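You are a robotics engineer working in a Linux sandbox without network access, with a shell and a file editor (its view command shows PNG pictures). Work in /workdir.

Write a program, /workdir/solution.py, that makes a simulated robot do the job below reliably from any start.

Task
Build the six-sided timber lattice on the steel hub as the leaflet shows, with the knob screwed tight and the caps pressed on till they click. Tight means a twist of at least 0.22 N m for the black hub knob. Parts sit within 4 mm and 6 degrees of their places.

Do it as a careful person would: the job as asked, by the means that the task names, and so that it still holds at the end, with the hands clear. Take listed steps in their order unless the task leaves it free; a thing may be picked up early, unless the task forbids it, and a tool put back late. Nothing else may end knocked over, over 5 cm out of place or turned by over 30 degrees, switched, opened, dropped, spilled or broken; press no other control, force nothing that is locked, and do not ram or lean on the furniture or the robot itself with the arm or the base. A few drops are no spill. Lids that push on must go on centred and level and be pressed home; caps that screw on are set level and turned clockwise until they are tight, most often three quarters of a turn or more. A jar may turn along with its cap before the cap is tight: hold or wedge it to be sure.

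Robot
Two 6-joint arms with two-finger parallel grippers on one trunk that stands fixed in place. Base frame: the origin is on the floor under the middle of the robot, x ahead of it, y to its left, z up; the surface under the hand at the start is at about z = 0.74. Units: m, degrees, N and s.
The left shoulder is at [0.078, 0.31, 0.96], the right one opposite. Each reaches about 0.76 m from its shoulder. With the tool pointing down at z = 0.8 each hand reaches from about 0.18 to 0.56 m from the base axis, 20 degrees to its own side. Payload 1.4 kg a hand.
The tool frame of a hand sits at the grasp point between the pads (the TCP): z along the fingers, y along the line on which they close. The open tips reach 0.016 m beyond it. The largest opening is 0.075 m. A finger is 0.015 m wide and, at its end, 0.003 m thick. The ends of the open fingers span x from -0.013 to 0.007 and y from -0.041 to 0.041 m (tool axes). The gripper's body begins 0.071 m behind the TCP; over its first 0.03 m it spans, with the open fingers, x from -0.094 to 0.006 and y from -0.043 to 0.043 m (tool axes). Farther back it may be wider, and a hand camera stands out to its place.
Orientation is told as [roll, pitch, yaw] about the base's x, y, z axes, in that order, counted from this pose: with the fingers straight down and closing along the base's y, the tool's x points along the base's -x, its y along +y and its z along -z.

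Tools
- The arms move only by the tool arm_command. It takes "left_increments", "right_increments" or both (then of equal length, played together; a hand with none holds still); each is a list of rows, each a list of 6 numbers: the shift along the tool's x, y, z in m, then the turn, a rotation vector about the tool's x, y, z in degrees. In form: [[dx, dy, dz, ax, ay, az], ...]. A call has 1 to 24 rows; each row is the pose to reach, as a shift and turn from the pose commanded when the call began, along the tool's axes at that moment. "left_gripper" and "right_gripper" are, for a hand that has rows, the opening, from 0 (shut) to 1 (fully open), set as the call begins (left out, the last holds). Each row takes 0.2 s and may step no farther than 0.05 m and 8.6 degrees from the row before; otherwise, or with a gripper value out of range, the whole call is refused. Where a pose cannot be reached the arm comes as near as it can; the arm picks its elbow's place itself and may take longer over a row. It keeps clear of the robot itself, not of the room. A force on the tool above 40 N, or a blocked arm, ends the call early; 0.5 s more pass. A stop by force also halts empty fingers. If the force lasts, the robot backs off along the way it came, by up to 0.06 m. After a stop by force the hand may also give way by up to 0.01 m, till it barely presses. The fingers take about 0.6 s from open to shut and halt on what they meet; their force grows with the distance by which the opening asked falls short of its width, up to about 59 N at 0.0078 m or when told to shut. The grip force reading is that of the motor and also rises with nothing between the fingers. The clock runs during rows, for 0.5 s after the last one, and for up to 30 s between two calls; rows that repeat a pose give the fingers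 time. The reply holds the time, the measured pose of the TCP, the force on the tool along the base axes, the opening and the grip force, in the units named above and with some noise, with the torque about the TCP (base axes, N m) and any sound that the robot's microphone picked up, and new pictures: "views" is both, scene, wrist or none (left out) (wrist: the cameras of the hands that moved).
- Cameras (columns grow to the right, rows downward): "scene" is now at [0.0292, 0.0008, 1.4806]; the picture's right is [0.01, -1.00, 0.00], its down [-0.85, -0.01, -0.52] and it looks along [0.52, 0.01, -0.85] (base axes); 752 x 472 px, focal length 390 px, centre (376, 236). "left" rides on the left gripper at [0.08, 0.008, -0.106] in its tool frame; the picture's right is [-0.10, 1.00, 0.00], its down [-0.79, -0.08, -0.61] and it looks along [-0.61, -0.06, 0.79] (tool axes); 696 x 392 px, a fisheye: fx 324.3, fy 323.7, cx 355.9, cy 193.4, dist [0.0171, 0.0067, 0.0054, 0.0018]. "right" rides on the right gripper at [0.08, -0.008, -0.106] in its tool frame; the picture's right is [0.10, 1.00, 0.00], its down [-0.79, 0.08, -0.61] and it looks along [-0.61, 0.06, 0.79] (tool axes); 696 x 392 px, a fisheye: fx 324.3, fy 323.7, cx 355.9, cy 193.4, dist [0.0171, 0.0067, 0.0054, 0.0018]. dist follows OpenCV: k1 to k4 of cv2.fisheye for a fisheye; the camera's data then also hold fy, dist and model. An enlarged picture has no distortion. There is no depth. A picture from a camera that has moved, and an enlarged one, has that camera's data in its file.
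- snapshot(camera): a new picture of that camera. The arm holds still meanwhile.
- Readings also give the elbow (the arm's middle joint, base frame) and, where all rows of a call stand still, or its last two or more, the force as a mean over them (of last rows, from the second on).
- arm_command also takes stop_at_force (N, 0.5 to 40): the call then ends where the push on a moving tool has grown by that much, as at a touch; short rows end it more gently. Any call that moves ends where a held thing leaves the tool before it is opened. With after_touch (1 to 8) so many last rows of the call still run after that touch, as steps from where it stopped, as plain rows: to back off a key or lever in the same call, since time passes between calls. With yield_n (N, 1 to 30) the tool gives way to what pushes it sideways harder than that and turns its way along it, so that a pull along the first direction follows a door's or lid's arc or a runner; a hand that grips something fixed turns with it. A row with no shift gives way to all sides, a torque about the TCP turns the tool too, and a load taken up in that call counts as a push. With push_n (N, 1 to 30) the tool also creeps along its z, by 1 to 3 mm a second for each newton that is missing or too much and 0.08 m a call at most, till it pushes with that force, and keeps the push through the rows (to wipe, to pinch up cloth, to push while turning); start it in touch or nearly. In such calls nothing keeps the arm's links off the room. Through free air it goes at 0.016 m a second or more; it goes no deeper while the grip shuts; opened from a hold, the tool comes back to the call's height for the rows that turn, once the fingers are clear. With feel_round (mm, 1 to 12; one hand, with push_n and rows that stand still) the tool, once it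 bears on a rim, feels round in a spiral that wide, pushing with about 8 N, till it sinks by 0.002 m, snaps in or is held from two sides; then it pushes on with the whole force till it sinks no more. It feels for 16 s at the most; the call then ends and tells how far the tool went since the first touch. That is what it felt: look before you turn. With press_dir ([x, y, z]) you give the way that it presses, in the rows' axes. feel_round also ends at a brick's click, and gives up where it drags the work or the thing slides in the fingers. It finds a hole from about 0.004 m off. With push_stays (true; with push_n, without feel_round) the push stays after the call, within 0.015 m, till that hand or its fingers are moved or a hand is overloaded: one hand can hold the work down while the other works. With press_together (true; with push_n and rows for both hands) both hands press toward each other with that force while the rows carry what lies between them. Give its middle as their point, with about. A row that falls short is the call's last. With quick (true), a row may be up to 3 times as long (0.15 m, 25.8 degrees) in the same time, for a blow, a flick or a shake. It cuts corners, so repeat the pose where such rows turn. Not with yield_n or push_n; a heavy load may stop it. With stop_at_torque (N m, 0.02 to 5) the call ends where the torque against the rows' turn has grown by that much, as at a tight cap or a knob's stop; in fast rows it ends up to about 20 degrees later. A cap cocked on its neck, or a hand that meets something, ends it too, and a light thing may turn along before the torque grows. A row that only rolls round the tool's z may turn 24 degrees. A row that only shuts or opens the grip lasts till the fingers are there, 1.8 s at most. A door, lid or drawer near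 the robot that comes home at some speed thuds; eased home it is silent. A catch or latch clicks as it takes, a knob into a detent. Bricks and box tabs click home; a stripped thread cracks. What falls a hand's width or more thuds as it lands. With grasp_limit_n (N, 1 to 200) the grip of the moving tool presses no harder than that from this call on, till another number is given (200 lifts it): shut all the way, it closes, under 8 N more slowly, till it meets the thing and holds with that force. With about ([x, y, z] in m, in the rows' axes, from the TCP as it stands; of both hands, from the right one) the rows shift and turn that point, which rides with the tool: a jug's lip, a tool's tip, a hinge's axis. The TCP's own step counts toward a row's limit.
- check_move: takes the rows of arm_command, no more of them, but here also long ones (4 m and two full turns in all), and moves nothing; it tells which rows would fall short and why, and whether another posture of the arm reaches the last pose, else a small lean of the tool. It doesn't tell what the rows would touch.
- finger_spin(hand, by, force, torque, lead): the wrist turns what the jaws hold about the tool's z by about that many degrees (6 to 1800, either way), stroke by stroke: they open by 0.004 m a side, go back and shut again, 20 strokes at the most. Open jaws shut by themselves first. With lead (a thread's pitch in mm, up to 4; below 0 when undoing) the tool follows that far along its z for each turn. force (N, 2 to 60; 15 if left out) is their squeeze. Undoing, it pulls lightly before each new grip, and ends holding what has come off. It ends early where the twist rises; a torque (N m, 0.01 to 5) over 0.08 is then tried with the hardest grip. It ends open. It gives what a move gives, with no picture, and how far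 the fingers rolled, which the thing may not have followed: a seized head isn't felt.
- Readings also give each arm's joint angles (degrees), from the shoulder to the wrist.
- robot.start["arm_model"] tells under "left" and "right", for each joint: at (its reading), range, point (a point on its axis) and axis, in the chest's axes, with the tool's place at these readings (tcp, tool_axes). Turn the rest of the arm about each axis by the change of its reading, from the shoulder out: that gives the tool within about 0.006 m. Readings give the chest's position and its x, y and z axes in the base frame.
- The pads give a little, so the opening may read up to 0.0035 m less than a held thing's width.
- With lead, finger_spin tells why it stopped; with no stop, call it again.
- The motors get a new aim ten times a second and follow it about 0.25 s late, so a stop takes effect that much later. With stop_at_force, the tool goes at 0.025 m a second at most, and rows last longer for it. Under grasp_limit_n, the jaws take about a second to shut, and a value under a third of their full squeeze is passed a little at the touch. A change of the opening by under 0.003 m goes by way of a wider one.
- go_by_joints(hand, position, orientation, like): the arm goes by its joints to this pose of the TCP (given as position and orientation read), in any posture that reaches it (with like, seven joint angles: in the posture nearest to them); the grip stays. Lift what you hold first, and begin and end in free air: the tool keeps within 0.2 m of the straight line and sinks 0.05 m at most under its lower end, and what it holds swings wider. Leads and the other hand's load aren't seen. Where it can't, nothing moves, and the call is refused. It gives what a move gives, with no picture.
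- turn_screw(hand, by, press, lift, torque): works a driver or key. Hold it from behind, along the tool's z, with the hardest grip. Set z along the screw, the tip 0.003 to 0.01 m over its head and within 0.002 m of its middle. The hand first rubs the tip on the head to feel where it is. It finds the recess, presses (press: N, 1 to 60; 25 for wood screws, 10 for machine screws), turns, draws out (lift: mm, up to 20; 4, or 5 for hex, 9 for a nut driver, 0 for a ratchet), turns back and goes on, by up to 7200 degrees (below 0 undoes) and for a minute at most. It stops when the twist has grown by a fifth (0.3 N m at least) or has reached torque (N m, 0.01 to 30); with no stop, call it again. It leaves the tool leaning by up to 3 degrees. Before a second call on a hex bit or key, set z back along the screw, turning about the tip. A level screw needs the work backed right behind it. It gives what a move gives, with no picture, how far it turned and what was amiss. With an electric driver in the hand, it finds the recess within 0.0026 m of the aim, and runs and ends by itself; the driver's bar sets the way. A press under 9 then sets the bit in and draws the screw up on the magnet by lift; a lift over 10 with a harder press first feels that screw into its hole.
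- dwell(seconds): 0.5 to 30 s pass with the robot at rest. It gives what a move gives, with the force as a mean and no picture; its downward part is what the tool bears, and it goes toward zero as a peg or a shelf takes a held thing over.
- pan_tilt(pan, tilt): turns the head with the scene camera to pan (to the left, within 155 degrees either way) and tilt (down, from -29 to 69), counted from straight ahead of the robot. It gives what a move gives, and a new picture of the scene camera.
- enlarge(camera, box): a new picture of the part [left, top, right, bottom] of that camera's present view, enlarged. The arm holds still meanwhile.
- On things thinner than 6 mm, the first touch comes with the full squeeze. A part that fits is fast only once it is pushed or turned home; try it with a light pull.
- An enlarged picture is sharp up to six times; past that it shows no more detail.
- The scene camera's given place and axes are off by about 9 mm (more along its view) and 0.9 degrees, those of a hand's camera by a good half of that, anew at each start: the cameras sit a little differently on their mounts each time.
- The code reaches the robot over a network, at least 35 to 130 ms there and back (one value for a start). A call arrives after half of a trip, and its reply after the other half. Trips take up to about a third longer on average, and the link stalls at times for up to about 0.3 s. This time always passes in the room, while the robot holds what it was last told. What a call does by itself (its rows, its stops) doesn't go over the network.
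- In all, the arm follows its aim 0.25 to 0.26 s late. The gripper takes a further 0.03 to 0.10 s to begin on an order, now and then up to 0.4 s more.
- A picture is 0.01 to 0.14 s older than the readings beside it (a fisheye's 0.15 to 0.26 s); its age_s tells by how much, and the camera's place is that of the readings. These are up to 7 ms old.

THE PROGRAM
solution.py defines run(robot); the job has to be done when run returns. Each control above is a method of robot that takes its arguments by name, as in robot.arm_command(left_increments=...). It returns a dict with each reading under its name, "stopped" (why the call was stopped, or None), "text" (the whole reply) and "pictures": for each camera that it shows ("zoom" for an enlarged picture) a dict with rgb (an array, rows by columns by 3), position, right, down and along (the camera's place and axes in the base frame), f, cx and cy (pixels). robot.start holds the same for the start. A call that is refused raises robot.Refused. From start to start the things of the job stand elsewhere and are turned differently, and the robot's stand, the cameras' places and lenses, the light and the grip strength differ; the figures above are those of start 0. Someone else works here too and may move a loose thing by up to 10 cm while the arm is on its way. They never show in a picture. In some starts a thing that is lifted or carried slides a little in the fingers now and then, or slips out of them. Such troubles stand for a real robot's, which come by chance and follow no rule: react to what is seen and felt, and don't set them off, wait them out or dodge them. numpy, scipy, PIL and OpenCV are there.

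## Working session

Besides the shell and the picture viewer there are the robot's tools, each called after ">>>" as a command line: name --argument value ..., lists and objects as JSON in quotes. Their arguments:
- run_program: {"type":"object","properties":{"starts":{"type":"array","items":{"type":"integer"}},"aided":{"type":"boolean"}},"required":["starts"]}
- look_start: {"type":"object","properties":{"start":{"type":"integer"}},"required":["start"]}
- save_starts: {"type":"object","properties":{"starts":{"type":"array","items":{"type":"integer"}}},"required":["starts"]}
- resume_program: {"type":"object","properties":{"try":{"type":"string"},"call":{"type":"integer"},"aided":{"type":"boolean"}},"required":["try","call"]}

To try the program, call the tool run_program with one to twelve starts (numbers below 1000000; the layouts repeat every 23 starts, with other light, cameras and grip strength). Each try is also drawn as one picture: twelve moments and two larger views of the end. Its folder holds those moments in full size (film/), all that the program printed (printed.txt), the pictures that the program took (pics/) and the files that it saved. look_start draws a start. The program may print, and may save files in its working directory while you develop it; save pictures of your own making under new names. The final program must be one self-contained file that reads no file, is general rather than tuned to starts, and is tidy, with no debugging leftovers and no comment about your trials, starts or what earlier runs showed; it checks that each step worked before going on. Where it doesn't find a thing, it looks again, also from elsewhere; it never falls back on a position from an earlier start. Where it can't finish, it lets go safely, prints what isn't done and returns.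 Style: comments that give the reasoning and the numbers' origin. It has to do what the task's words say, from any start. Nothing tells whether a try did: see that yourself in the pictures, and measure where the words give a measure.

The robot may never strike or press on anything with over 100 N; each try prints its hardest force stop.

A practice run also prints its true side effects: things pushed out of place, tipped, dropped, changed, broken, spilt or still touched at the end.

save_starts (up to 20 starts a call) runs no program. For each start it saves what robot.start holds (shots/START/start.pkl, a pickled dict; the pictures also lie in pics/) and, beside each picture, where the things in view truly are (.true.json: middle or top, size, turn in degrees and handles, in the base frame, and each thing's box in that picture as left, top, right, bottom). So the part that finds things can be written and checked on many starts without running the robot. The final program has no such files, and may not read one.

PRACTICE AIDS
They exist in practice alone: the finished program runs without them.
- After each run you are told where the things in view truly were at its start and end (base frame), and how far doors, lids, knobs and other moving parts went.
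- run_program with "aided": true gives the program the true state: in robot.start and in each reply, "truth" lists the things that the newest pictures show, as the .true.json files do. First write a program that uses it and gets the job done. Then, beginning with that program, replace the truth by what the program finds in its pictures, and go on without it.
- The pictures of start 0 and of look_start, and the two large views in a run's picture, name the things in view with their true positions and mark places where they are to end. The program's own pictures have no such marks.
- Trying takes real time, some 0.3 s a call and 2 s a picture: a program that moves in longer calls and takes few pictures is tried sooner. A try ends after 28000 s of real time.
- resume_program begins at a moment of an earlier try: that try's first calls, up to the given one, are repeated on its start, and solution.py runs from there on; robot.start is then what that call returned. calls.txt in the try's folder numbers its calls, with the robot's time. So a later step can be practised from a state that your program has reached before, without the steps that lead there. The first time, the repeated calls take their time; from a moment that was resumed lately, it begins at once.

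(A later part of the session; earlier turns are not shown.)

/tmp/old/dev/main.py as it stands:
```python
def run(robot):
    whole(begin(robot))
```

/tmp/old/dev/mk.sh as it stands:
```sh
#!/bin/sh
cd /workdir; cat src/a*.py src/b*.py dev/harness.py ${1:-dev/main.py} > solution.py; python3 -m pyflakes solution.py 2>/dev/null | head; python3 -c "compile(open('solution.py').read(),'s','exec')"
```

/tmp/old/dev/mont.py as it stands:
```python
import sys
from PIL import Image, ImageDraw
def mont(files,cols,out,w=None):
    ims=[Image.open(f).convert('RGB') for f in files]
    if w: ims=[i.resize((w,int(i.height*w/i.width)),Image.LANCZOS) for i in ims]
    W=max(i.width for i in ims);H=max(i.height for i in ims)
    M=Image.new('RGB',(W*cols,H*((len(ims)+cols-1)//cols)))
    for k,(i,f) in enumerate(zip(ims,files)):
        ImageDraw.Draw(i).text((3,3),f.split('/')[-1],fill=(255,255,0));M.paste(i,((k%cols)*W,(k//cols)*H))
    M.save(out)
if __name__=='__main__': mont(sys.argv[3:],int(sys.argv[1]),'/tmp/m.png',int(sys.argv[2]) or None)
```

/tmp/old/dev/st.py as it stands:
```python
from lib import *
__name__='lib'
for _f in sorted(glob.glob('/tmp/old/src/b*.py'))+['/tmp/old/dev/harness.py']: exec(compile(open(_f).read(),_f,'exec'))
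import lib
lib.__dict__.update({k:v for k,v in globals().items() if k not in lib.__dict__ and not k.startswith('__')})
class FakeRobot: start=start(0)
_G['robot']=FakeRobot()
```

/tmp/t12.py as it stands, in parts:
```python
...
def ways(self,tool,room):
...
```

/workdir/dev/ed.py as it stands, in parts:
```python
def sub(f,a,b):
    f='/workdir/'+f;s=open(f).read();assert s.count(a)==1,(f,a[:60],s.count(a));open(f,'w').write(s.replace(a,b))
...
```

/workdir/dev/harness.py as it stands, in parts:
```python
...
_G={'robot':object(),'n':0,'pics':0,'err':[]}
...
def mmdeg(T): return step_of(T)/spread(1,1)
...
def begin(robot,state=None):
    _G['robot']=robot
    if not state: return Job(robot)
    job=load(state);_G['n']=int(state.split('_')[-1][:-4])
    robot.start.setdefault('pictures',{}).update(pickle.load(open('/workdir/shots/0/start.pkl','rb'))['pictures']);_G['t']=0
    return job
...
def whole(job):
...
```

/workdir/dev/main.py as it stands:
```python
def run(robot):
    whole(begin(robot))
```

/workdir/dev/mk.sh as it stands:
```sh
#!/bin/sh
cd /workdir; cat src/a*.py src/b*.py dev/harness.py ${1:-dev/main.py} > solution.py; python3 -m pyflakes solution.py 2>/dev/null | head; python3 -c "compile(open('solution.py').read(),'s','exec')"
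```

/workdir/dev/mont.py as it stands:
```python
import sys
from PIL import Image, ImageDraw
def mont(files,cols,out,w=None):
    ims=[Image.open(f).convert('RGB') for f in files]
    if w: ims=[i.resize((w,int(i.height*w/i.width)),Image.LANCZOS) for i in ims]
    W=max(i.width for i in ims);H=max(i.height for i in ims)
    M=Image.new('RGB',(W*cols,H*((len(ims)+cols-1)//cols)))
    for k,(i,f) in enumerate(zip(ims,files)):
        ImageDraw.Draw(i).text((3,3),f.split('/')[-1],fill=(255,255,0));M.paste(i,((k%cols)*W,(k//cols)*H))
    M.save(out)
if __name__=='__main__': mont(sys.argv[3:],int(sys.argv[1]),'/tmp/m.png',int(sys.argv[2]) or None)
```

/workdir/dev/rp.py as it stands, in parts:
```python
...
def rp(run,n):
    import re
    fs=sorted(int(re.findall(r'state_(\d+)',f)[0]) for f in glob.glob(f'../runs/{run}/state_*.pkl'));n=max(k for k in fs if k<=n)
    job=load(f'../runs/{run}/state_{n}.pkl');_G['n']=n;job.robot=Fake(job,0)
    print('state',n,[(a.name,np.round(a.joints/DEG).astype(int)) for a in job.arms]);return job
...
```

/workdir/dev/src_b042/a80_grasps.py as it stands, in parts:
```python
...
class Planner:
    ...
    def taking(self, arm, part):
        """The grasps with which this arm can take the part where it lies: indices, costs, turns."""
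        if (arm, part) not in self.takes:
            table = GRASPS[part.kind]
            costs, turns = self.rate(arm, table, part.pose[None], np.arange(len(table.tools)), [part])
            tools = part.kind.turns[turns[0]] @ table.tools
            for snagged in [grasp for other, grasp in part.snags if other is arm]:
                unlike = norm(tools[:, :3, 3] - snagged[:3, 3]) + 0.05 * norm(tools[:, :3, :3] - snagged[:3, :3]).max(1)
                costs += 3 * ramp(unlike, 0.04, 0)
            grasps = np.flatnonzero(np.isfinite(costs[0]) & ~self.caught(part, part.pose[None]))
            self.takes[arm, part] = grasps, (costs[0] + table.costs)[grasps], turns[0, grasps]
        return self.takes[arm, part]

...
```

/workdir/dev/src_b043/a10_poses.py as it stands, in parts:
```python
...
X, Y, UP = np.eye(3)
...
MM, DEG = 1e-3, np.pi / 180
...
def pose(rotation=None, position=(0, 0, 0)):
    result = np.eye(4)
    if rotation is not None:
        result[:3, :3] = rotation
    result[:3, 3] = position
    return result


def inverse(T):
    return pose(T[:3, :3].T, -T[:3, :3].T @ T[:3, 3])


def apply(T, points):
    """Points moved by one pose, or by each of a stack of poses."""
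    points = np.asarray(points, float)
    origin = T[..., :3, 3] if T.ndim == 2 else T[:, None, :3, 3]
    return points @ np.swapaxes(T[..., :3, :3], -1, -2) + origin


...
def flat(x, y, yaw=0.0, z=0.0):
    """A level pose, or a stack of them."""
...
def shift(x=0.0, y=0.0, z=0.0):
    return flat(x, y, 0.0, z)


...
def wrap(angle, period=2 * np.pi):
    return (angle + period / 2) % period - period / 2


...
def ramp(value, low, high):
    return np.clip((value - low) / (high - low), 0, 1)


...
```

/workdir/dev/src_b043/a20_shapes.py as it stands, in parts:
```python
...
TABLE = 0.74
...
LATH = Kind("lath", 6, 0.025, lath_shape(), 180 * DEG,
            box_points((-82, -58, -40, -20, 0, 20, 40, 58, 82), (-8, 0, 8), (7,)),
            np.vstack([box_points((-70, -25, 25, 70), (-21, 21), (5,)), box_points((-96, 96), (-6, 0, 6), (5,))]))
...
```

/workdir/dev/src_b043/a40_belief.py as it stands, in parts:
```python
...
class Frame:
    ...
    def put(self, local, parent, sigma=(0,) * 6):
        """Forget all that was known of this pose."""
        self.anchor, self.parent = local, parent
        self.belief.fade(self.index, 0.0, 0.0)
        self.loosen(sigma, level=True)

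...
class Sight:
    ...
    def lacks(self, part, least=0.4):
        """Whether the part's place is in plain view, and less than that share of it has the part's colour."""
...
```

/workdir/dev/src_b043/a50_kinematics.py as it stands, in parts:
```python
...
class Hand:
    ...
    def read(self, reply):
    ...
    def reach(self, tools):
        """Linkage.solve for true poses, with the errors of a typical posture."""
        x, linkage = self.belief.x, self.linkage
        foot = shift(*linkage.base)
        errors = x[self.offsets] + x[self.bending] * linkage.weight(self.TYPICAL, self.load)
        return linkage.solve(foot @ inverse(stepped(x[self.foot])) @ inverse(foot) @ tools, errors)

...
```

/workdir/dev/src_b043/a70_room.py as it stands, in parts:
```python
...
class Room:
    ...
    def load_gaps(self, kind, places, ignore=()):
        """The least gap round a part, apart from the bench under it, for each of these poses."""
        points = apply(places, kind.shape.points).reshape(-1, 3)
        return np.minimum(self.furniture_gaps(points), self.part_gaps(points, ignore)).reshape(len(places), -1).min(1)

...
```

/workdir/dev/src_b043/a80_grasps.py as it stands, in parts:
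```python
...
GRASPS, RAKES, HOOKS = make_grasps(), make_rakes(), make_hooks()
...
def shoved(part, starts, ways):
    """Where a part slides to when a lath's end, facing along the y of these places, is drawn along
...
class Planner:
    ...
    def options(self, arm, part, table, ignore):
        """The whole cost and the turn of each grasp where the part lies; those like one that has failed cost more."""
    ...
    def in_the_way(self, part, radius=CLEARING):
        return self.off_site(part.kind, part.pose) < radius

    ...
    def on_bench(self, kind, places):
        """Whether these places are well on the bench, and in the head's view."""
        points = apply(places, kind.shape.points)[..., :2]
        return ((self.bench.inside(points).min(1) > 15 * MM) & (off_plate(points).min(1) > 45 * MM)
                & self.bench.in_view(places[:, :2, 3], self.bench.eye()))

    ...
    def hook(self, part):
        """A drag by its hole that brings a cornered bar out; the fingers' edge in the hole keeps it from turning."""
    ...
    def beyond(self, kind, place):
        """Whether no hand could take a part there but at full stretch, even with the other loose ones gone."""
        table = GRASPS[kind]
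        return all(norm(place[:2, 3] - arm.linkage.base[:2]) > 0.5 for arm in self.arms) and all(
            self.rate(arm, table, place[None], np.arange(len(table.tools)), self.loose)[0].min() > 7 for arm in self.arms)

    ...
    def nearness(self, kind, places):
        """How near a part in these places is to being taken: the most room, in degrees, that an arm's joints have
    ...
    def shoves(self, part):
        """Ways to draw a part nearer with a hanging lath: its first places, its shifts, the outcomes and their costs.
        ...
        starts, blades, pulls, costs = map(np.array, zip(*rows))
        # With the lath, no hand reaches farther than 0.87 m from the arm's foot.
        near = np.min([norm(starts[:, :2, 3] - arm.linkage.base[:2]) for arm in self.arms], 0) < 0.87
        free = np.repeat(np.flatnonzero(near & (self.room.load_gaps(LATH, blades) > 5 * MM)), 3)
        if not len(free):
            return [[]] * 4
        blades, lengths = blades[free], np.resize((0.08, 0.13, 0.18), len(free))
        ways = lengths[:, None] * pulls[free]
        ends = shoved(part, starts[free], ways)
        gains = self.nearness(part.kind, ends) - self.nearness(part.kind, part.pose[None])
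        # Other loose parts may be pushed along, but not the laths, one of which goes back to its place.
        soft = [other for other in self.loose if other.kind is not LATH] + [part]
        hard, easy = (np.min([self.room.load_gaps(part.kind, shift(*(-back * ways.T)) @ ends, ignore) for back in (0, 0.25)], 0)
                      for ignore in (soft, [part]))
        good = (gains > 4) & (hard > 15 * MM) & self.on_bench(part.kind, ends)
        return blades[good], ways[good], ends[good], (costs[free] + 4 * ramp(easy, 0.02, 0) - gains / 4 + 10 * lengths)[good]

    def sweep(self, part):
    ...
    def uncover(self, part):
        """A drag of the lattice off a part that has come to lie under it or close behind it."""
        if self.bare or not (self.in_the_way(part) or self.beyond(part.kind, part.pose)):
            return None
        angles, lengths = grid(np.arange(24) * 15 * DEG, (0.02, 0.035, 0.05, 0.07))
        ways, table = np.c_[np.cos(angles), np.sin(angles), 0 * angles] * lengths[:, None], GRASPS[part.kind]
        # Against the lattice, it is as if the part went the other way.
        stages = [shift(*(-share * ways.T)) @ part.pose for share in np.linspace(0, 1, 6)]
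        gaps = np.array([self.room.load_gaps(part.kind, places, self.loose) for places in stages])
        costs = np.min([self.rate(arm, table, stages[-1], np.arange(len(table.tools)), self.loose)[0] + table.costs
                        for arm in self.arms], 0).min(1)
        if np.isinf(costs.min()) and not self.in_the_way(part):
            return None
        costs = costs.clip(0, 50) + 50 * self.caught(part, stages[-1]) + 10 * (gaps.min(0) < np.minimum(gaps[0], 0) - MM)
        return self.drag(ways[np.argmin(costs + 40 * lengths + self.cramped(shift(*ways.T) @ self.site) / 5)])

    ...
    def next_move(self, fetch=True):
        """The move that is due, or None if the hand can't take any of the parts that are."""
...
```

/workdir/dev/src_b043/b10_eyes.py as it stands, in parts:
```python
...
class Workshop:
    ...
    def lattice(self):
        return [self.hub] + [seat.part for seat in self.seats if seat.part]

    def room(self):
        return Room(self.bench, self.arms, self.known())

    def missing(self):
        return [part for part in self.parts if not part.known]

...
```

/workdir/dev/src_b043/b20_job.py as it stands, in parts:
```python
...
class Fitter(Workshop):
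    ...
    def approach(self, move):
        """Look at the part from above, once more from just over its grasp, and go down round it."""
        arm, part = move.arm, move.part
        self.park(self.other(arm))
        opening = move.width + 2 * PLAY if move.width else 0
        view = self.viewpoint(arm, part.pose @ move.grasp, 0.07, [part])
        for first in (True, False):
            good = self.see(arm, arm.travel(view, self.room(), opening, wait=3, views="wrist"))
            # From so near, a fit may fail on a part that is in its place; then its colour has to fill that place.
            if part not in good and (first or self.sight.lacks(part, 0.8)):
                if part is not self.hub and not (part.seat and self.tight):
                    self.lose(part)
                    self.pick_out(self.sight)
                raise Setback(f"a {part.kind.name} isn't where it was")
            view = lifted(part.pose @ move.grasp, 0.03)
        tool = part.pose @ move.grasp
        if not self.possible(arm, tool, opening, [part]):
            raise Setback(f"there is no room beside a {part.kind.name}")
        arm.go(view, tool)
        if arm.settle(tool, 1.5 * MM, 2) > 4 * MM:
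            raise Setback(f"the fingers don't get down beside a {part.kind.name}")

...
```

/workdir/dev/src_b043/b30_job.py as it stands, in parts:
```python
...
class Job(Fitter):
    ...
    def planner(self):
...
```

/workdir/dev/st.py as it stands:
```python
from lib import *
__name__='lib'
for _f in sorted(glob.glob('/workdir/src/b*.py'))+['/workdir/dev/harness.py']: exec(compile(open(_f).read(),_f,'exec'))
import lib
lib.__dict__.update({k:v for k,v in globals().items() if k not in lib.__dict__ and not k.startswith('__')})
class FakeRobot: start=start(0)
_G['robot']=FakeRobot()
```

View /workdir/runs/043_start138/film.png

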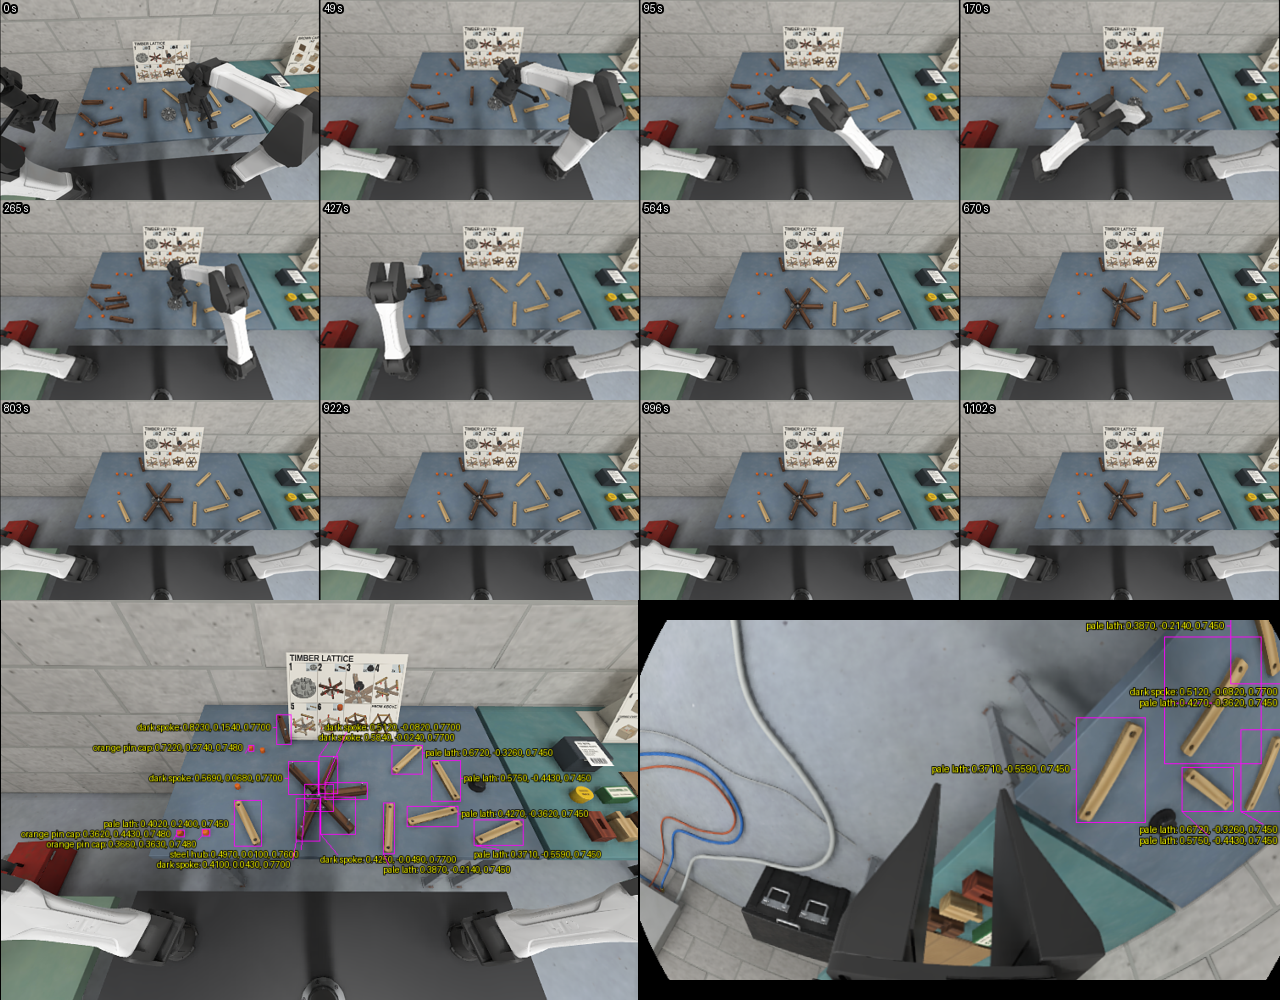

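```bash
cd /workdir; R=runs/043_start138/pics; python3 dev/mont.py 3 600 $R/005_scene.png $R/071_left.png $R/080_left.png $R/091_left.png $R/100_scene.png $R/101_zoom.png $R/102_zoom.png $R/407_right.png $R/416_right.png; for r in 022_start0 026_start23 033_start46 034_start69 035_start92 036_start92; do echo == $r; grep -E "MOVE (sweep|rake|drag)|SETBACK|identify.*spoke" runs/$r/log.txt | awk -F'[][]' '$2>40' | cut -c1-200 | head -12; done
```

```text
== 022_start0
[163] SETBACK no part for step 2 can be taken
[167] SETBACK no part for step 2 can be taken
[169] SETBACK no part for step 2 can be taken
[171] SETBACK no part for step 2 can be taken
[173] SETBACK no part for step 2 can be taken
[175] SETBACK no part for step 2 can be taken
[177] SETBACK no part for step 2 can be taken
[179] SETBACK no part for step 2 can be taken
== 026_start23
[93] MOVE sweep lath 11 left to [323.2 410.0] push spoke [821.0 211.6] -> [811.0 234.2] from [323.2 410.0 740.0] lean 0 tilt 12 at [62.3  0.0 18.5] w 24 cost -1.5 t 241.9
[118]   identify scene spoke False [801.0 229.3 740.0]
[121]   identify left spoke False [805.4 229.6 740.0]
[122]   identify left spoke False [774.9 246.9 766.0]
[123]   identify left spoke False [ 384.3 -677.8  766.0]
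[127]   identify left spoke True [806.9 228.4 740.0] [ 795.7  229.6  740.0   -0.0   -0.0 -174.8]
== 033_start46
[75] MOVE sweep lath 10 left to [ 424.2 -186.4] push spoke [824.9 219.0] -> [767.3 299.6] from [ 424.2 -186.4  740.0] lean 0 tilt 30 at [-80.5   0.0  18.6] w 24 cost 3.5 t 167.2
[106]   identify scene spoke True [694.2 278.5 740.0] [ 694.5  278.3  740.0   -0.0   -0.0 -112.1]
== 034_start69
[43]   identify left spoke False [809.7 214.0 740.0]
[47]   identify right spoke False [830.0 225.2 740.0]
[52]   identify left spoke False [795.3 205.2 740.0]
[57]   identify right spoke False [791.1 200.7 740.0]
[58]   identify right spoke False [849.5 245.2 740.0]
[62]   identify left spoke False [811.6 229.1 740.0]
[66]   identify right spoke False [781.6 196.2 740.0]
[206] SETBACK no part for step 2 can be taken
[211]   identify scene spoke False [818.1 223.7 740.0]
[214]   identify left spoke False [844.6 254.8 740.0]
[216]   identify left spoke False [821.0 224.1 740.0]
[218]   identify left spoke False [807.8 215.8 740.0]
== 035_start92
[61] SETBACK the right arm was stopped: stopped in row 2 (right hand): the held thing left the tool; the commanded pose is now the measured one
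[84] SETBACK a lath isn't where it was
== 036_start92
[53] MOVE sweep lath 11 left to [358.7  95.9] push spoke [820.7 211.4] -> [719.0 149.9] from [358.7  95.9 740.0] lean 0 tilt 30 at [-65.5   0.0  18.6] w 24 cost -5.2 t 96.5
[81]   identify scene spoke True [826.2 163.3 740.0] [ 825.4  163.0  740.0   -0.0   -0.0 -154.8]
[81] MOVE sweep lath 11 left to [361.0  96.3] push spoke [825.4 163.0] -> [797.6 209.9] from [361.0  96.3 740.0] lean 0 tilt 22 at [-79.1   0.0  18.8] w 24 cost 2.5 t 183.8
[108]   identify scene spoke True [772.5 211.0 740.0] [ 772.2  211.2  740.0   -0.0   -0.0 -157.0]
[144] SETBACK the right arm was stopped: stopped in row 2 (right hand): the held thing left the tool; the commanded pose is now the measured one
```

View /tmp/m.png

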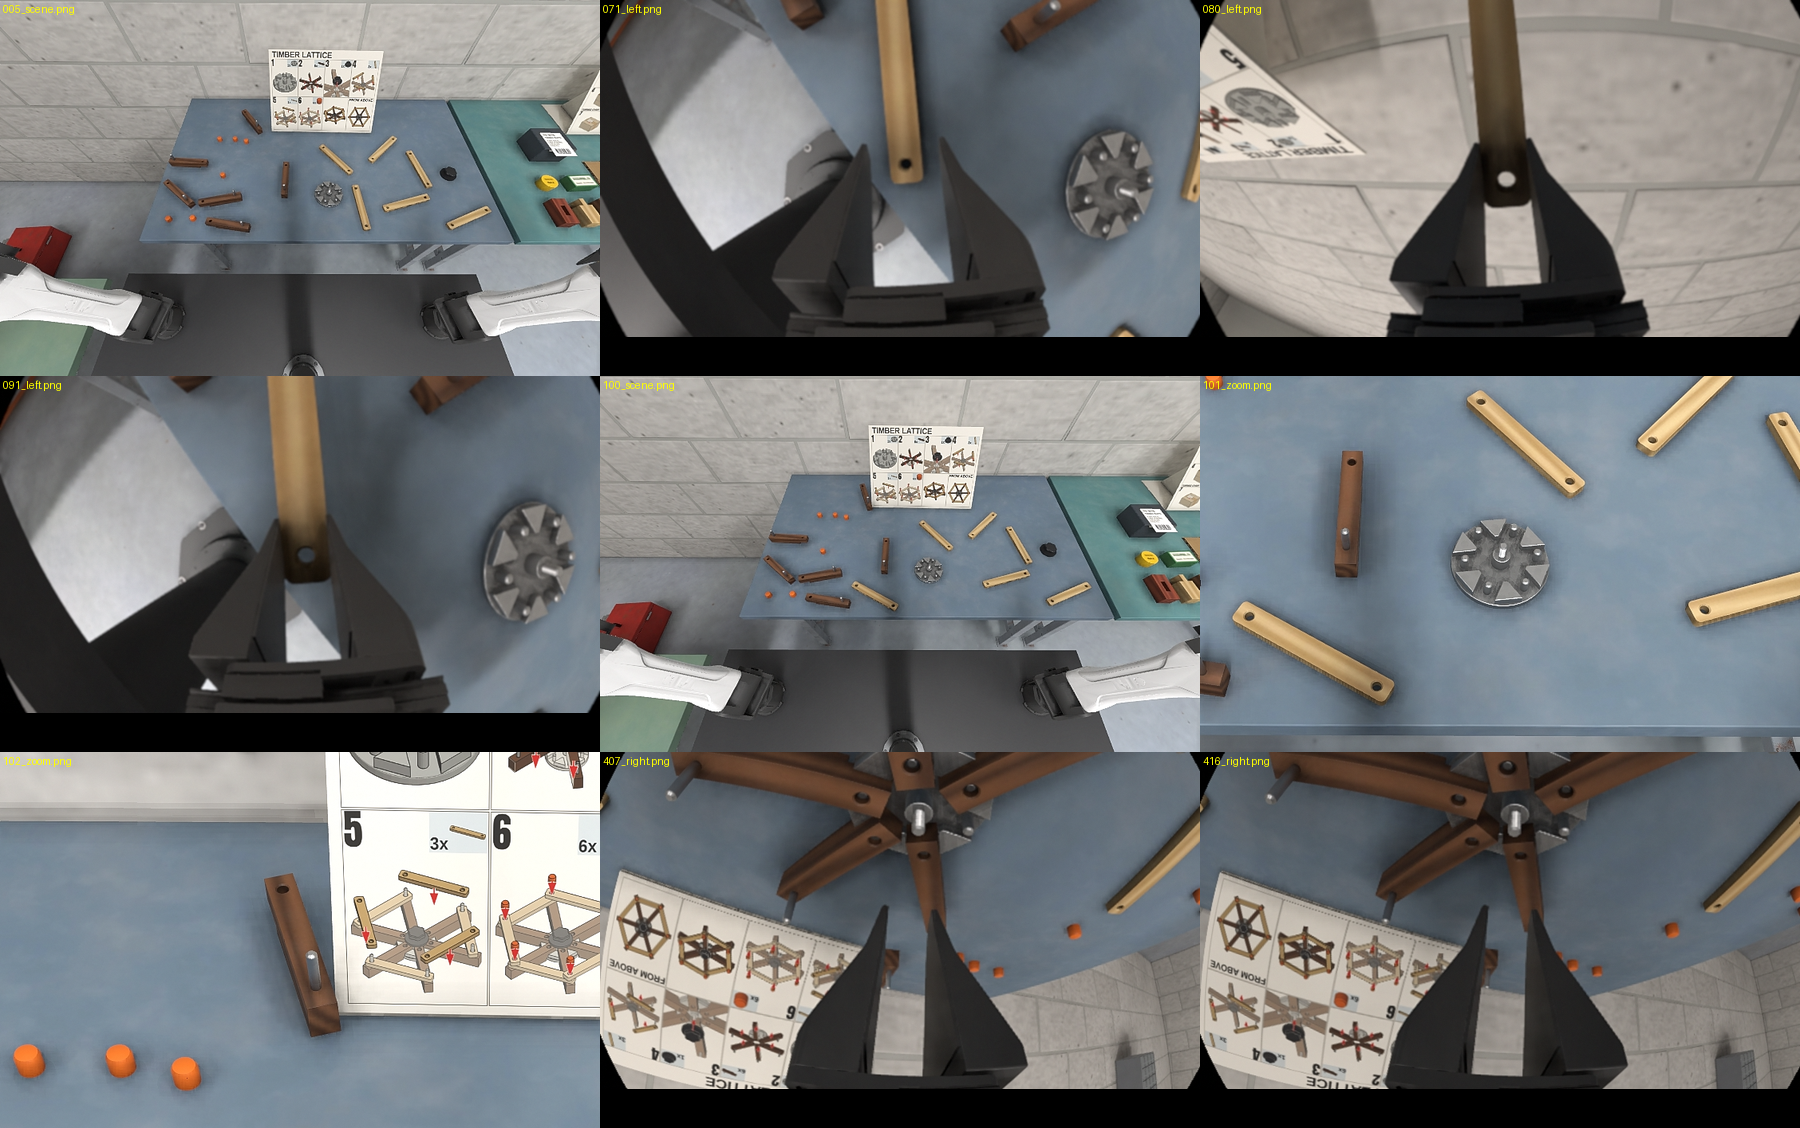

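```bash
cd /workdir; sed -n '/^\[53\]/,/^\[108\]/p' runs/036_start92/log.txt | cut -c1-220; grep -h -A40 "MOVE sweep" runs/0[234]*_start*/log.txt | grep -E "MOVE sweep|identify.*True" | grep -A1 "MOVE sweep" | grep -v "^--" | sed 's/ to \[.*\] push/ push/; s/from.*cost/cost/' | cut -c1-140; cd dev; cat > /tmp/t5.py <<'E'
exec(open('rp.py').read())
def info(job,m):
    part,blade,way,end=m.push;a=m.arm
    tip=apply(blade,LATH.shape.points);low=tip[tip[:,2]<TABLE+.006];d=a.linkage.base[:2]-part.pose[:2,3]
    print('part',mmdeg(part.pose)[[0,1,5]],'->',mmdeg(end)[[0,1,5]],'tip',low.mean(0)*1e3,'way',way*1e3,'angle %.0f'%(wrap(np.arctan2(way[1],way[0])-np.arctan2(d[1],d[0]))/DEG),'face',blade[:3,2]*100,'tool',(blade@m.grasp)[:3,3]*1e3,'j',a.reach((blade@m.grasp)[None])[0]/DEG,'room',a.reach((blade@m.grasp)[None])[1]/DEG,'cost %.1f'%m.cost)
    print('   tip in part frame',apply(inverse(part.pose),low.mean(0))*1e3,'way',way@part.pose[:3,:3]*1e3)
for run,n in [('036_start92',53),('036_start92',81),('033_start46',75)]:
    job=rp(run,n);job.move=None;t=time.time();m=job.planner().next_move();print(m.action,time.time()-t)
    if m.push: info(job,m)
E
PYTHONPATH=$PYTHONPATH:. OMP_NUM_THREADS=1 python3 /tmp/t5.py
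```

```text
[53] MOVE sweep lath 11 left to [358.7  95.9] push spoke [820.7 211.4] -> [719.0 149.9] from [358.7  95.9 740.0] lean 0 tilt 30 at [-65.5   0.0  18.6] w 24 cost -5.2 t 96.5
[57]   see h86 l73 s87 s87 l83 | arm [ 1.1 -0.7  0.3] hub [-1.0  1.2] 0.3s
[58]   see h71 l72 | arm [ 0.8  0.7 -0.2] hub [-0.2  0.1] 0.2s
[64]   see L67 | arm [0.0 0.0 0.1] hub [-0.0 -0.0] held [ 0.3  0.1 -0.2 -0.5 -0.1  0.2] 0.1s
[72]   see L72 h79 s56 | arm [ 1.1 -1.1  1.0] hub [-0.0  0.2] held [-0.0  0.1  0.0  0.2 -0.5 -0.1] 0.2s
[76]   lose spoke 6 [719.0 149.9 740.0]
[81]   identify scene spoke True [826.2 163.3 740.0] [ 825.4  163.0  740.0   -0.0   -0.0 -154.8]
[81] ROUND step 2 missing [] hub [457.4 -93.4  35.5] skews []
[81] MOVE sweep lath 11 left to [361.0  96.3] push spoke [825.4 163.0] -> [797.6 209.9] from [361.0  96.3 740.0] lean 0 tilt 22 at [-79.1   0.0  18.8] w 24 cost 2.5 t 183.8
[83]   see h83 l70 s83 s89 l90 | arm [-0.1 -0.3 -0.5] hub [0.8 0.2] 0.2s
[84]   see h81 l70 | arm [-0.1 -0.0  0.1] hub [0.0 0.0] 0.1s
[92]   see L63 | arm [ 0.0  0.1 -0.0] hub [0.0 0.0] held [-0.4  0.0 -0.3 -0.4 -0.0  0.0] 0.1s
[99]   see L58 h83 | arm [ 0.0 -0.1 -0.3] hub [-0.0  0.0] held [ 0.2  0.2  0.4  0.5 -0.5  0.0] 0.1s
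[103]   lose spoke 6 [797.6 209.9 740.0]
[108]   identify scene spoke True [772.5 211.0 740.0] [ 772.2  211.2  740.0   -0.0   -0.0 -157.0]
[106] MOVE sweep lath 12 left push spoke [820.2 211.6] -> [810.2 234.3] cost -2.5 t 289.8
[93] MOVE sweep lath 11 left push spoke [821.0 211.6] -> [811.0 234.2] cost -1.5 t 241.9
[127]   identify left spoke True [806.9 228.4 740.0] [ 795.7  229.6  740.0   -0.0   -0.0 -174.8]
[105] MOVE sweep lath 9 left push spoke [751.7 312.0] -> [708.1 302.2] cost -8.4 t 285.4
[126] MOVE sweep lath 9 left push spoke [750.8 311.5] -> [706.8 301.9] cost -4.7 t 347.7
[143] MOVE sweep lath 9 left push spoke [752.7 312.0] -> [709.1 301.9] cost -5.8 t 391.7
[160] MOVE sweep lath 9 left push spoke [752.9 311.8] -> [690.1 262.2] cost -4.6 t 434.0
[177] MOVE sweep lath 9 left push spoke [752.9 311.8] -> [709.3 301.7] cost -10.4 t 479.8
[204]   identify left spoke True [713.9 307.2 740.0] [ 713.4  304.6  740.0   -0.0   -0.0 -102.7]
[75] MOVE sweep lath 10 left push spoke [824.9 219.0] -> [767.3 299.6] cost 3.5 t 167.2
[106]   identify scene spoke True [694.2 278.5 740.0] [ 694.5  278.3  740.0   -0.0   -0.0 -112.1]
[105] MOVE sweep lath 8 left push spoke [760.7 303.2] -> [717.1 293.7] cost -10.6 t 271.7
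[129]   identify scene spoke True [720.6 296.6 740.0] [ 722.1  297.1  740.0   -0.0   -0.0 -103.6]
[236] MOVE sweep lath 11 left push spoke [818.0 223.0] -> [808.4 242.8] cost -1.8 t 652.6
[265]   identify left spoke True [821.1 243.9 740.0] [ 806.4  239.7  740.0   -0.0   -0.0 -168.2]
[150] MOVE sweep lath 8 left push spoke [745.9 266.8] -> [702.1 266.0] cost -5.3 t 438.1
[174]   identify scene spoke True [699.1 261.5 740.0] [698.9 261.6 740.0   0.0   0.0  72.3]
[112] MOVE sweep lath 9 left push spoke [755.2 312.0] -> [711.6 302.0] cost -9.2 t 314.3
[139]   identify scene spoke True [715.3 303.7 740.0] [ 716.3  304.3  740.0   -0.0   -0.0 -103.3]
[102] MOVE sweep lath 10 left push spoke [755.3 302.1] -> [711.6 292.7] cost -10.4 t 266.3
[130]   identify scene spoke True [714.5 294.1 740.0] [ 716.6  294.9  740.0   -0.0   -0.0 -103.2]
[55] MOVE sweep lath 8 left push spoke [757.6 302.4] -> [666.6 289.6] cost -8.0 t 108.5
[80]   identify scene spoke True [664.2 298.9 740.0] [664.7 298.0 740.0   0.0   0.0 -90.0]
[53] MOVE sweep lath 11 left push spoke [820.7 211.4] -> [719.0 149.9] cost -5.2 t 96.5
[81]   identify scene spoke True [826.2 163.3 740.0] [ 825.4  163.0  740.0   -0.0   -0.0 -154.8]
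[81] MOVE sweep lath 11 left push spoke [825.4 163.0] -> [797.6 209.9] cost 2.5 t 183.8
[108]   identify scene spoke True [772.5 211.0 740.0] [ 772.2  211.2  740.0   -0.0   -0.0 -157.0]
[40] MOVE sweep lath 10 right push lath [ 783.1 -358.4] -> [ 752.6 -298.8] cost -6.1 t 62.7
[65]   identify scene lath True [ 753.7 -300.2  740.0] [ 753.6 -300.9  740.0    0.0    0.0    0.1]
[78] MOVE sweep lath 9 left push cap [750.2 411.9] -> [597.6 467.0] cost -5.8 t 166.2
[101]   identify scene cap True [600.4 469.5 740.0] [600.8 469.8 740.0   0.0   0.0   0.0]
[106] MOVE sweep lath 10 right push knob [ 739.8 -144.5] -> [ 701.2 -145.9] cost 0.8 t 234.9
state 53 [('left', array([-76,  11,  88,  82,  90, -16])), ('right', array([54, 58, 61, 49, 90, -6]))]
sweep 2.585646629333496
part [ 820.7  211.4 -145.7] -> [ 719.0  149.9 -149.0] tip [894.8 287.4 742.3] way [-119.6 -134.5    0.0] angle 55 face [-86.0  10.0 -50.0] tool [810.4 298.0 867.5] j [[ -2.1  79.7  46.2 -35.0  81.8  -1.2]] room [14.4] cost -5.2
   tip in part frame [-104.1  -21.0    2.3] way [174.6  43.6   0.0]
state 81 [('left', array([-76,  12,  88,  82,  89, -16])), ('right', array([-74,  13,  84,  83,  94, -15]))]
sweep 2.5507609844207764
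part [ 825.4  163.0 -154.8] -> [ 797.6  209.9 -156.2] tip [896.8 149.4 742.3] way [-128.0   22.9    0.0] angle 0 face [-85.2  15.3 -50.0] tool [806.3 166.4 879.3] j [[  9.9  85.2  40.2 -42.6  90.1  -0.9]] room [8.4] cost 2.5
   tip in part frame [-58.8  42.7   2.3] way [106.0 -75.3   0.0]
state 75 [('left', array([-76,  11,  88,  82,  89, -17])), ('right', array([17, 43, 92, 46, 92, 17]))]
sweep 2.402404308319092
part [ 824.9  219.0 -144.8] -> [ 721.9  155.0 -148.8] tip [898.2 295.9 742.3] way [-118.2 -135.8    0.0] angle 55 face [-86.1   9.1 -50.0] tool [806.8 306.4 879.3] j [[ -2.3  80.3  50.0 -47.4  81.1  -0.3]] room [17.7] cost 1.5
   tip in part frame [-104.2  -20.7    2.3] way [174.8  42.9   0.0]
```

```bash
cd /workdir; cat > /tmp/e.py <<'E'
from ed import *
sub('src/a80_grasps.py','''        ends = shoved(part, starts[free], ways)
        gains = self.nearness(part.kind, ends) - self.nearness(part.kind, part.pose[None])
''','''        # The lath's end may be a centimetre off to either side, and then glance off a bar and shove it away.
        ends, *misses = [shoved(part, shift(*(off * np.cross(pulls[free], UP).T)) @ starts[free], ways) for off in (0, -0.01, 0.01)]
        gains = np.array([self.nearness(part.kind, places) for places in (ends, *misses)]) - self.nearness(part.kind, part.pose[None])
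''')
sub('src/a80_grasps.py','''        good = (gains > 4) & (hard > 15 * MM) & self.on_bench(part.kind, ends)
        return blades[good], ways[good], ends[good], (costs[free] + 4 * ramp(easy, 0.02, 0) - gains / 4 + 10 * lengths)[good]
''','''        costs = costs[free] + 4 * ramp(easy, 0.02, 0) + 10 * lengths - gains.min(0) / 4 + 10 * ramp(gains.min(0), 0, -3)
        good = (gains[0] > 4) & (hard > 15 * MM) & self.on_bench(part.kind, ends)
        return blades[good], ways[good], ends[good], costs[good]
''')
E
PYTHONPATH=$PYTHONPATH:dev python3 /tmp/e.py; cd dev; head -12 st.py; cat > /tmp/t6.py <<'E'
exec(open('/tmp/t5.py').read().split('for run,n')[0])
import re
def first(run): return min(int(re.findall(r'state_(\d+)',f)[0]) for f in glob.glob(f'../runs/{run}/state_*.pkl'))
for run,n,at in [('036_start92',53,None),('033_start46',75,None),('026_start23',93,None),('036_start92',81,None),('036_start92',81,(.823,.154,-163*DEG))]:
    job=rp(run,n);job.move=None;p=max(job.parts,key=lambda p:p.pose[0,3])
    if at: p.put(flat(*at,TABLE),None)
    pl=job.planner();t=time.time();b,w,e,c=pl.shoves(p);print(len(c),'shoves %.1fs'%(time.time()-t),'gap now',pl.room.load_gaps(p.kind,p.pose[None],[p])*1e3)
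    for k in np.argsort(c)[:4]: print('     c %.1f'%c[k],'way',w[k]*1e3,'end',mmdeg(e[k])[[0,1,5]])
    m=pl.next_move();print(m and m.action,time.time()-t)
    if m and m.push: info(job,m)
E
PYTHONPATH=$PYTHONPATH:. OMP_NUM_THREADS=1 python3 /tmp/t6.py | cut -c1-260
```

```text
from lib import *
__name__='lib'
for _f in sorted(glob.glob('/workdir/src/b*.py'))+['/workdir/dev/harness.py']: exec(compile(open(_f).read(),_f,'exec'))
import lib
lib.__dict__.update({k:v for k,v in globals().items() if k not in lib.__dict__ and not k.startswith('__')})
class FakeRobot: start=start(0)
_G['robot']=FakeRobot()
state 53 [('left', array([-76,  11,  88,  82,  90, -16])), ('right', array([54, 58, 61, 49, 90, -6]))]
774 shoves 4.4s gap now [29.5]
     c -14.7 way [-149.4 -100.4    0.0] end [ 697.0  128.3 -146.0]
     c -14.3 way [-149.4 -100.4    0.0] end [ 688.0  121.9 -146.2]
     c -14.0 way [-149.4 -100.4    0.0] end [ 692.3  124.8 -146.2]
     c -14.0 way [-149.4 -100.4    0.0] end [ 703.1  132.1 -145.8]
sweep 9.025117635726929
part [ 820.7  211.4 -145.7] -> [ 711.0  282.7 -114.1] tip [886.3 200.6 742.3] way [-167.3   66.4    0.0] angle -15 face [-80.5  32.0 -50.0] tool [800.6 235.5 880.5] j [[ -0.1  78.0  46.6 -33.8  68.8  -1.2]] room [14.8] cost -1.1
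   tip in part frame [-48.1  45.9   2.3] way [ 100.7 -149.2    0.0]
state 75 [('left', array([-76,  11,  88,  82,  89, -17])), ('right', array([17, 43, 92, 46, 92, 17]))]
691 shoves 4.4s gap now [25.8]
     c -14.5 way [-148.9 -101.1    0.0] end [ 692.7  129.0 -145.9]
     c -14.5 way [-148.9 -101.1    0.0] end [ 707.8  139.3 -145.6]
     c -14.2 way [-148.9 -101.1    0.0] end [ 701.8  135.2 -145.9]
     c -13.7 way [-118.8  -52.8    0.0] end [ 731.7  164.2 -139.5]
sweep 9.106618404388428
part [ 824.9  219.0 -144.8] -> [ 714.1  288.4 -112.5] tip [890.6 209.0 742.3] way [-168.0   64.6    0.0] angle -15 face [-80.8  31.1 -50.0] tool [804.5 243.0 880.5] j [[ -0.2  78.8  44.5 -32.3  68.2  -1.5]] room [12.3] cost 5.7
   tip in part frame [-47.9  46.0   2.3] way [ 100.1 -149.6    0.0]
state 93 [('left', array([  1,  17, 136,  28, 126,  89])), ('right', array([-74,  13,  84,  83,  94, -14]))]
829 shoves 4.4s gap now [30.0]
     c -15.0 way [-149.4 -100.4    0.0] end [ 697.3  128.5 -146.0]
     c -14.9 way [-149.4 -100.4    0.0] end [ 688.3  122.1 -146.1]
     c -14.5 way [-149.4 -100.4    0.0] end [ 703.4  132.3 -145.8]
     c -14.3 way [-149.4 -100.4    0.0] end [ 692.6  125.0 -146.2]
sweep 9.23606014251709
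part [ 821.0  211.6 -145.6] -> [ 756.5  277.9 -117.8] tip [845.9 174.3 742.7] way [-61.8 114.4   0.0] angle -55 face [-93.3  10.8 -34.2] tool [783.3 180.9 877.0] j [[ 10.0  77.1  58.5 -52.6  93.3  -1.6]] room [26.7] cost 0.2
   tip in part frame [ 0.5 44.8  2.7] way [ -13.5 -129.3    0.0]
state 81 [('left', array([-76,  12,  88,  82,  89, -16])), ('right', array([-74,  13,  84,  83,  94, -15]))]
55 shoves 2.4s gap now [-7.4]
     c -8.6 way [-117.7   55.3    0.0] end [ 763.5  230.1 -132.8]
     c -6.8 way [-162.9   76.5    0.0] end [ 735.2  261.9 -145.5]
     c -6.3 way [-126.2   31.1    0.0] end [ 779.9  218.3 -140.8]
     c -5.9 way [-126.2   31.1    0.0] end [ 782.4  215.4 -139.6]
sweep 5.071149826049805
part [ 825.4  163.0 -154.8] -> [ 797.6  209.9 -156.2] tip [896.8 149.4 742.3] way [-128.0   22.9    0.0] angle 0 face [-85.2  15.3 -50.0] tool [806.3 166.4 879.3] j [[  9.9  85.2  40.2 -42.6  90.1  -0.9]] room [8.4] cost 5.1
   tip in part frame [-58.8  42.7   2.3] way [106.0 -75.3   0.0]
state 81 [('left', array([-76,  12,  88,  82,  89, -16])), ('right', array([-74,  13,  84,  83,  94, -15]))]
2 shoves 2.0s gap now [-6.4]
     c 0.9 way [-180.0   -2.3    0.0] end [ 807.2  190.9 -163.9]
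     c 1.5 way [-179.5  -13.1    0.0] end [ 810.1  184.3 -163.3]
carry 5.060475826263428
```

```bash
cd /workdir; cat > /tmp/e.py <<'E'
from ed import *
sub('src/a80_grasps.py','''        ends, *misses = [shoved(part, shift(*(off * np.cross(pulls[free], UP).T)) @ starts[free], ways) for off in (0, -0.01, 0.01)]
        gains = np.array([self.nearness(part.kind, places) for places in (ends, *misses)]) - self.nearness(part.kind, part.pose[None])
''','''        sideways, now = np.cross(pulls[free], UP).T, self.nearness(part.kind, part.pose[None])
        ends, *misses = [shoved(part, shift(*(off * sideways)) @ starts[free], ways) for off in (0, -0.01, 0.01)]
        gains = np.array([self.nearness(part.kind, places) - now for places in (ends, *misses)])
''')
sub('src/a80_grasps.py','''        good = (gains[0] > 4) & (hard > 15 * MM) & self.on_bench(part.kind, ends)
''','''        enough = np.clip(self.room.load_gaps(part.kind, part.pose[None], soft) + 5 * MM, 0, 15 * MM)
        good = (gains[0] > 4) & (hard > enough) & self.on_bench(part.kind, ends)
''')
sub('src/a80_grasps.py','''        if self.bare or not (self.in_the_way(part) or self.beyond(part.kind, part.pose)):
            return None
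''','''        table = GRASPS[part.kind]
        in_reach = any(np.isfinite(self.options(arm, part, table, self.room.things)[0].min()) for arm in self.arms)
        if self.bare or not (self.in_the_way(part) or in_reach and self.beyond(part.kind, part.pose)):
            return None
''')
sub('src/a80_grasps.py','''        ways, table = np.c_[np.cos(angles), np.sin(angles), 0 * angles] * lengths[:, None], GRASPS[part.kind]
''','''        ways = np.c_[np.cos(angles), np.sin(angles), 0 * angles] * lengths[:, None]
''')
sub('src/b20_job.py','''            # From so near, a fit may fail on a part that is in its place; then its colour has to fill that place.
            if part not in good and (first or self.sight.lacks(part, 0.8)):
''','''            # Mounted parts hide the hub, but tell where it is.
            seen = any(other in good for other in (self.lattice() if part is self.hub else [part]))
            # From so near, a fit may fail on a part that is in its place; then its colour has to fill that place.
            if not seen and (first or self.sight.lacks(part, 0.8)):
''')
E
PYTHONPATH=$PYTHONPATH:dev python3 /tmp/e.py; grep "MOVE sweep" runs/0[34]*_start*/log.txt | cut -c1-40; cd dev; cat > /tmp/t6.py <<'E'
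exec(open('/tmp/t5.py').read().split('for run,n')[0])
import re,subprocess
L=[(m[0],int(m[1]),None) for m in re.findall(r'runs/(\w+)/log.txt:\[(\d+)\]',subprocess.getoutput('grep "MOVE sweep" ../runs/0[34]*_start*/log.txt'))]+[('036_start92',81,(.823,.154,-163*DEG))]
for run,n,at in L[int(os.environ['K'])::2]:
    job=rp(run,n);job.move=None;p=max(job.parts,key=lambda p:p.pose[0,3])
    if at: p.put(flat(*at,TABLE),None)
    pl=job.planner();t=time.time()
    m=pl.next_move();print(run,m and m.action,'%.0fs'%(time.time()-t))
    if m and m.push: info(job,m)
    elif at:
        b,w,e,c=pl.shoves(p)
        for k in np.argsort(c)[:6]: print('     c %.1f'%c[k],'way',w[k]*1e3,'end',mmdeg(e[k])[[0,1,5]])
E
export PYTHONPATH=$PYTHONPATH:. OMP_NUM_THREADS=1; (K=0 python3 /tmp/t6.py >/tmp/o0 2>&1 & K=1 python3 /tmp/t6.py > /tmp/o1 2>&1; wait); cat /tmp/o0 /tmp/o1 | grep -v -E "^state|tip in" | sed 's/face.*room/room/' | cut -c1-200
```

```text
runs/033_start46/log.txt:[75] MOVE sweep
runs/033_start55/log.txt:[105] MOVE swee
runs/034_start69/log.txt:[236] MOVE swee
runs/034_start71/log.txt:[150] MOVE swee
runs/034_start78/log.txt:[112] MOVE swee
runs/035_start101/log.txt:[102] MOVE swe
runs/036_start124/log.txt:[55] MOVE swee
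runs/036_start92/log.txt:[53] MOVE sweep
runs/036_start92/log.txt:[81] MOVE sweep
runs/042_start37/log.txt:[40] MOVE sweep
runs/042_start37/log.txt:[78] MOVE sweep
runs/042_start41/log.txt:[106] MOVE swee
033_start46 sweep 4s
part [ 824.9  219.0 -144.8] -> [ 714.1  288.4 -112.5] tip [890.6 209.0 742.3] way [-168.0   64.6    0.0] angle -15 room [12.3] cost 5.7
034_start69 sweep 4s
part [ 818.0  223.0 -145.1] -> [732.5 296.3 -98.2] tip [843.4 186.2 742.7] way [-87.8 157.1   0.0] angle -55 room [26.6] cost 0.4
034_start78 sweep 6s
part [755.2 312.0 -61.5] -> [660.0 289.3 -80.1] tip [805.7 305.4 742.3] way [-127.5  -25.6    0.0] angle 10 room [33.5] cost -7.7
036_start124 sweep 6s
part [757.6 302.4 -62.0] -> [657.0 276.6 -81.0] tip [802.0 297.3 742.3] way [-125.5  -34.1    0.0] angle 15 room [33.6] cost -7.8
036_start92 sweep 3s
part [ 825.4  163.0 -154.8] -> [ 797.6  209.9 -156.2] tip [896.8 149.4 742.3] way [-128.0   22.9    0.0] angle 0 room [8.4] cost 5.1
042_start37 sweep 1s
part [750.2 411.9   0.0] -> [597.6 467.0   7.7] tip [779.7 401.3 742.3] way [-168.3   63.9    0.0] angle -30 room [36.7] cost -5.7
036_start92 carry 3s
     c 0.9 way [-180.0   -2.3    0.0] end [ 807.2  190.9 -163.9]
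     c 1.5 way [-179.5  -13.1    0.0] end [ 810.1  184.3 -163.3]
     c 2.3 way [-130.0   -1.7    0.0] end [ 808.9  184.5 -157.1]
     c 3.2 way [-129.7   -9.4    0.0] end [ 811.7  179.7 -158.0]
     c 15.6 way [-154.7  -92.0    0.0] end [ 806.0  158.1 -164.7]
033_start55 sweep 5s
part [760.7 303.2 -62.1] -> [662.0 255.3 -64.0] tip [793.1 319.5 741.9] way [-117.1  -56.4    0.0] angle 25 room [29.7] cost -8.0
034_start71 sweep 5s
part [745.9 266.8 -76.5] -> [697.4 265.4 -93.3] tip [792.7 248.1 742.3] way [-79.9   3.9   0.0] angle 0 room [30.2] cost -5.9
035_start101 sweep 6s
part [755.3 302.1 -62.2] -> [656.7 253.9 -64.3] tip [787.6 318.4 742.3] way [-117.0  -56.8    0.0] angle 26 room [29.6] cost -7.5
036_start92 sweep 5s
part [ 820.7  211.4 -145.7] -> [ 711.0  282.7 -114.1] tip [886.3 200.6 742.3] way [-167.3   66.4    0.0] angle -15 room [14.8] cost -1.1
042_start37 sweep 2s
part [ 783.1 -358.4   45.7] -> [ 752.6 -298.8    2.4] tip [ 778.2 -412.9  741.9] way [-96.1  87.5   0.0] angle -38 room [25.3] cost -5.3
042_start41 sweep 2s
part [ 739.8 -144.5    9.2] -> [ 705.2 -147.1   17.1] tip [ 790.4 -172.5  741.9] way [-59.3  53.7   0.0] angle -55 room [24.4] cost 7.0
```

```bash
cd /workdir; cat > dev/main_far.py <<'E'
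def run(robot):
    job=begin(robot)
    def stop(s,*a,**k):
        pl=s.planner();far=[p for p in pl.loose if pl.beyond(p.kind,p.pose)]
        if not far and not s.missing():
            print('all near after',_G['n']);raise Halt
    hook(Job,'step',stop);_G['halt']=230
    whole(job)
E
sh dev/mk.sh dev/main_far.py
```

```text
(no output)
```

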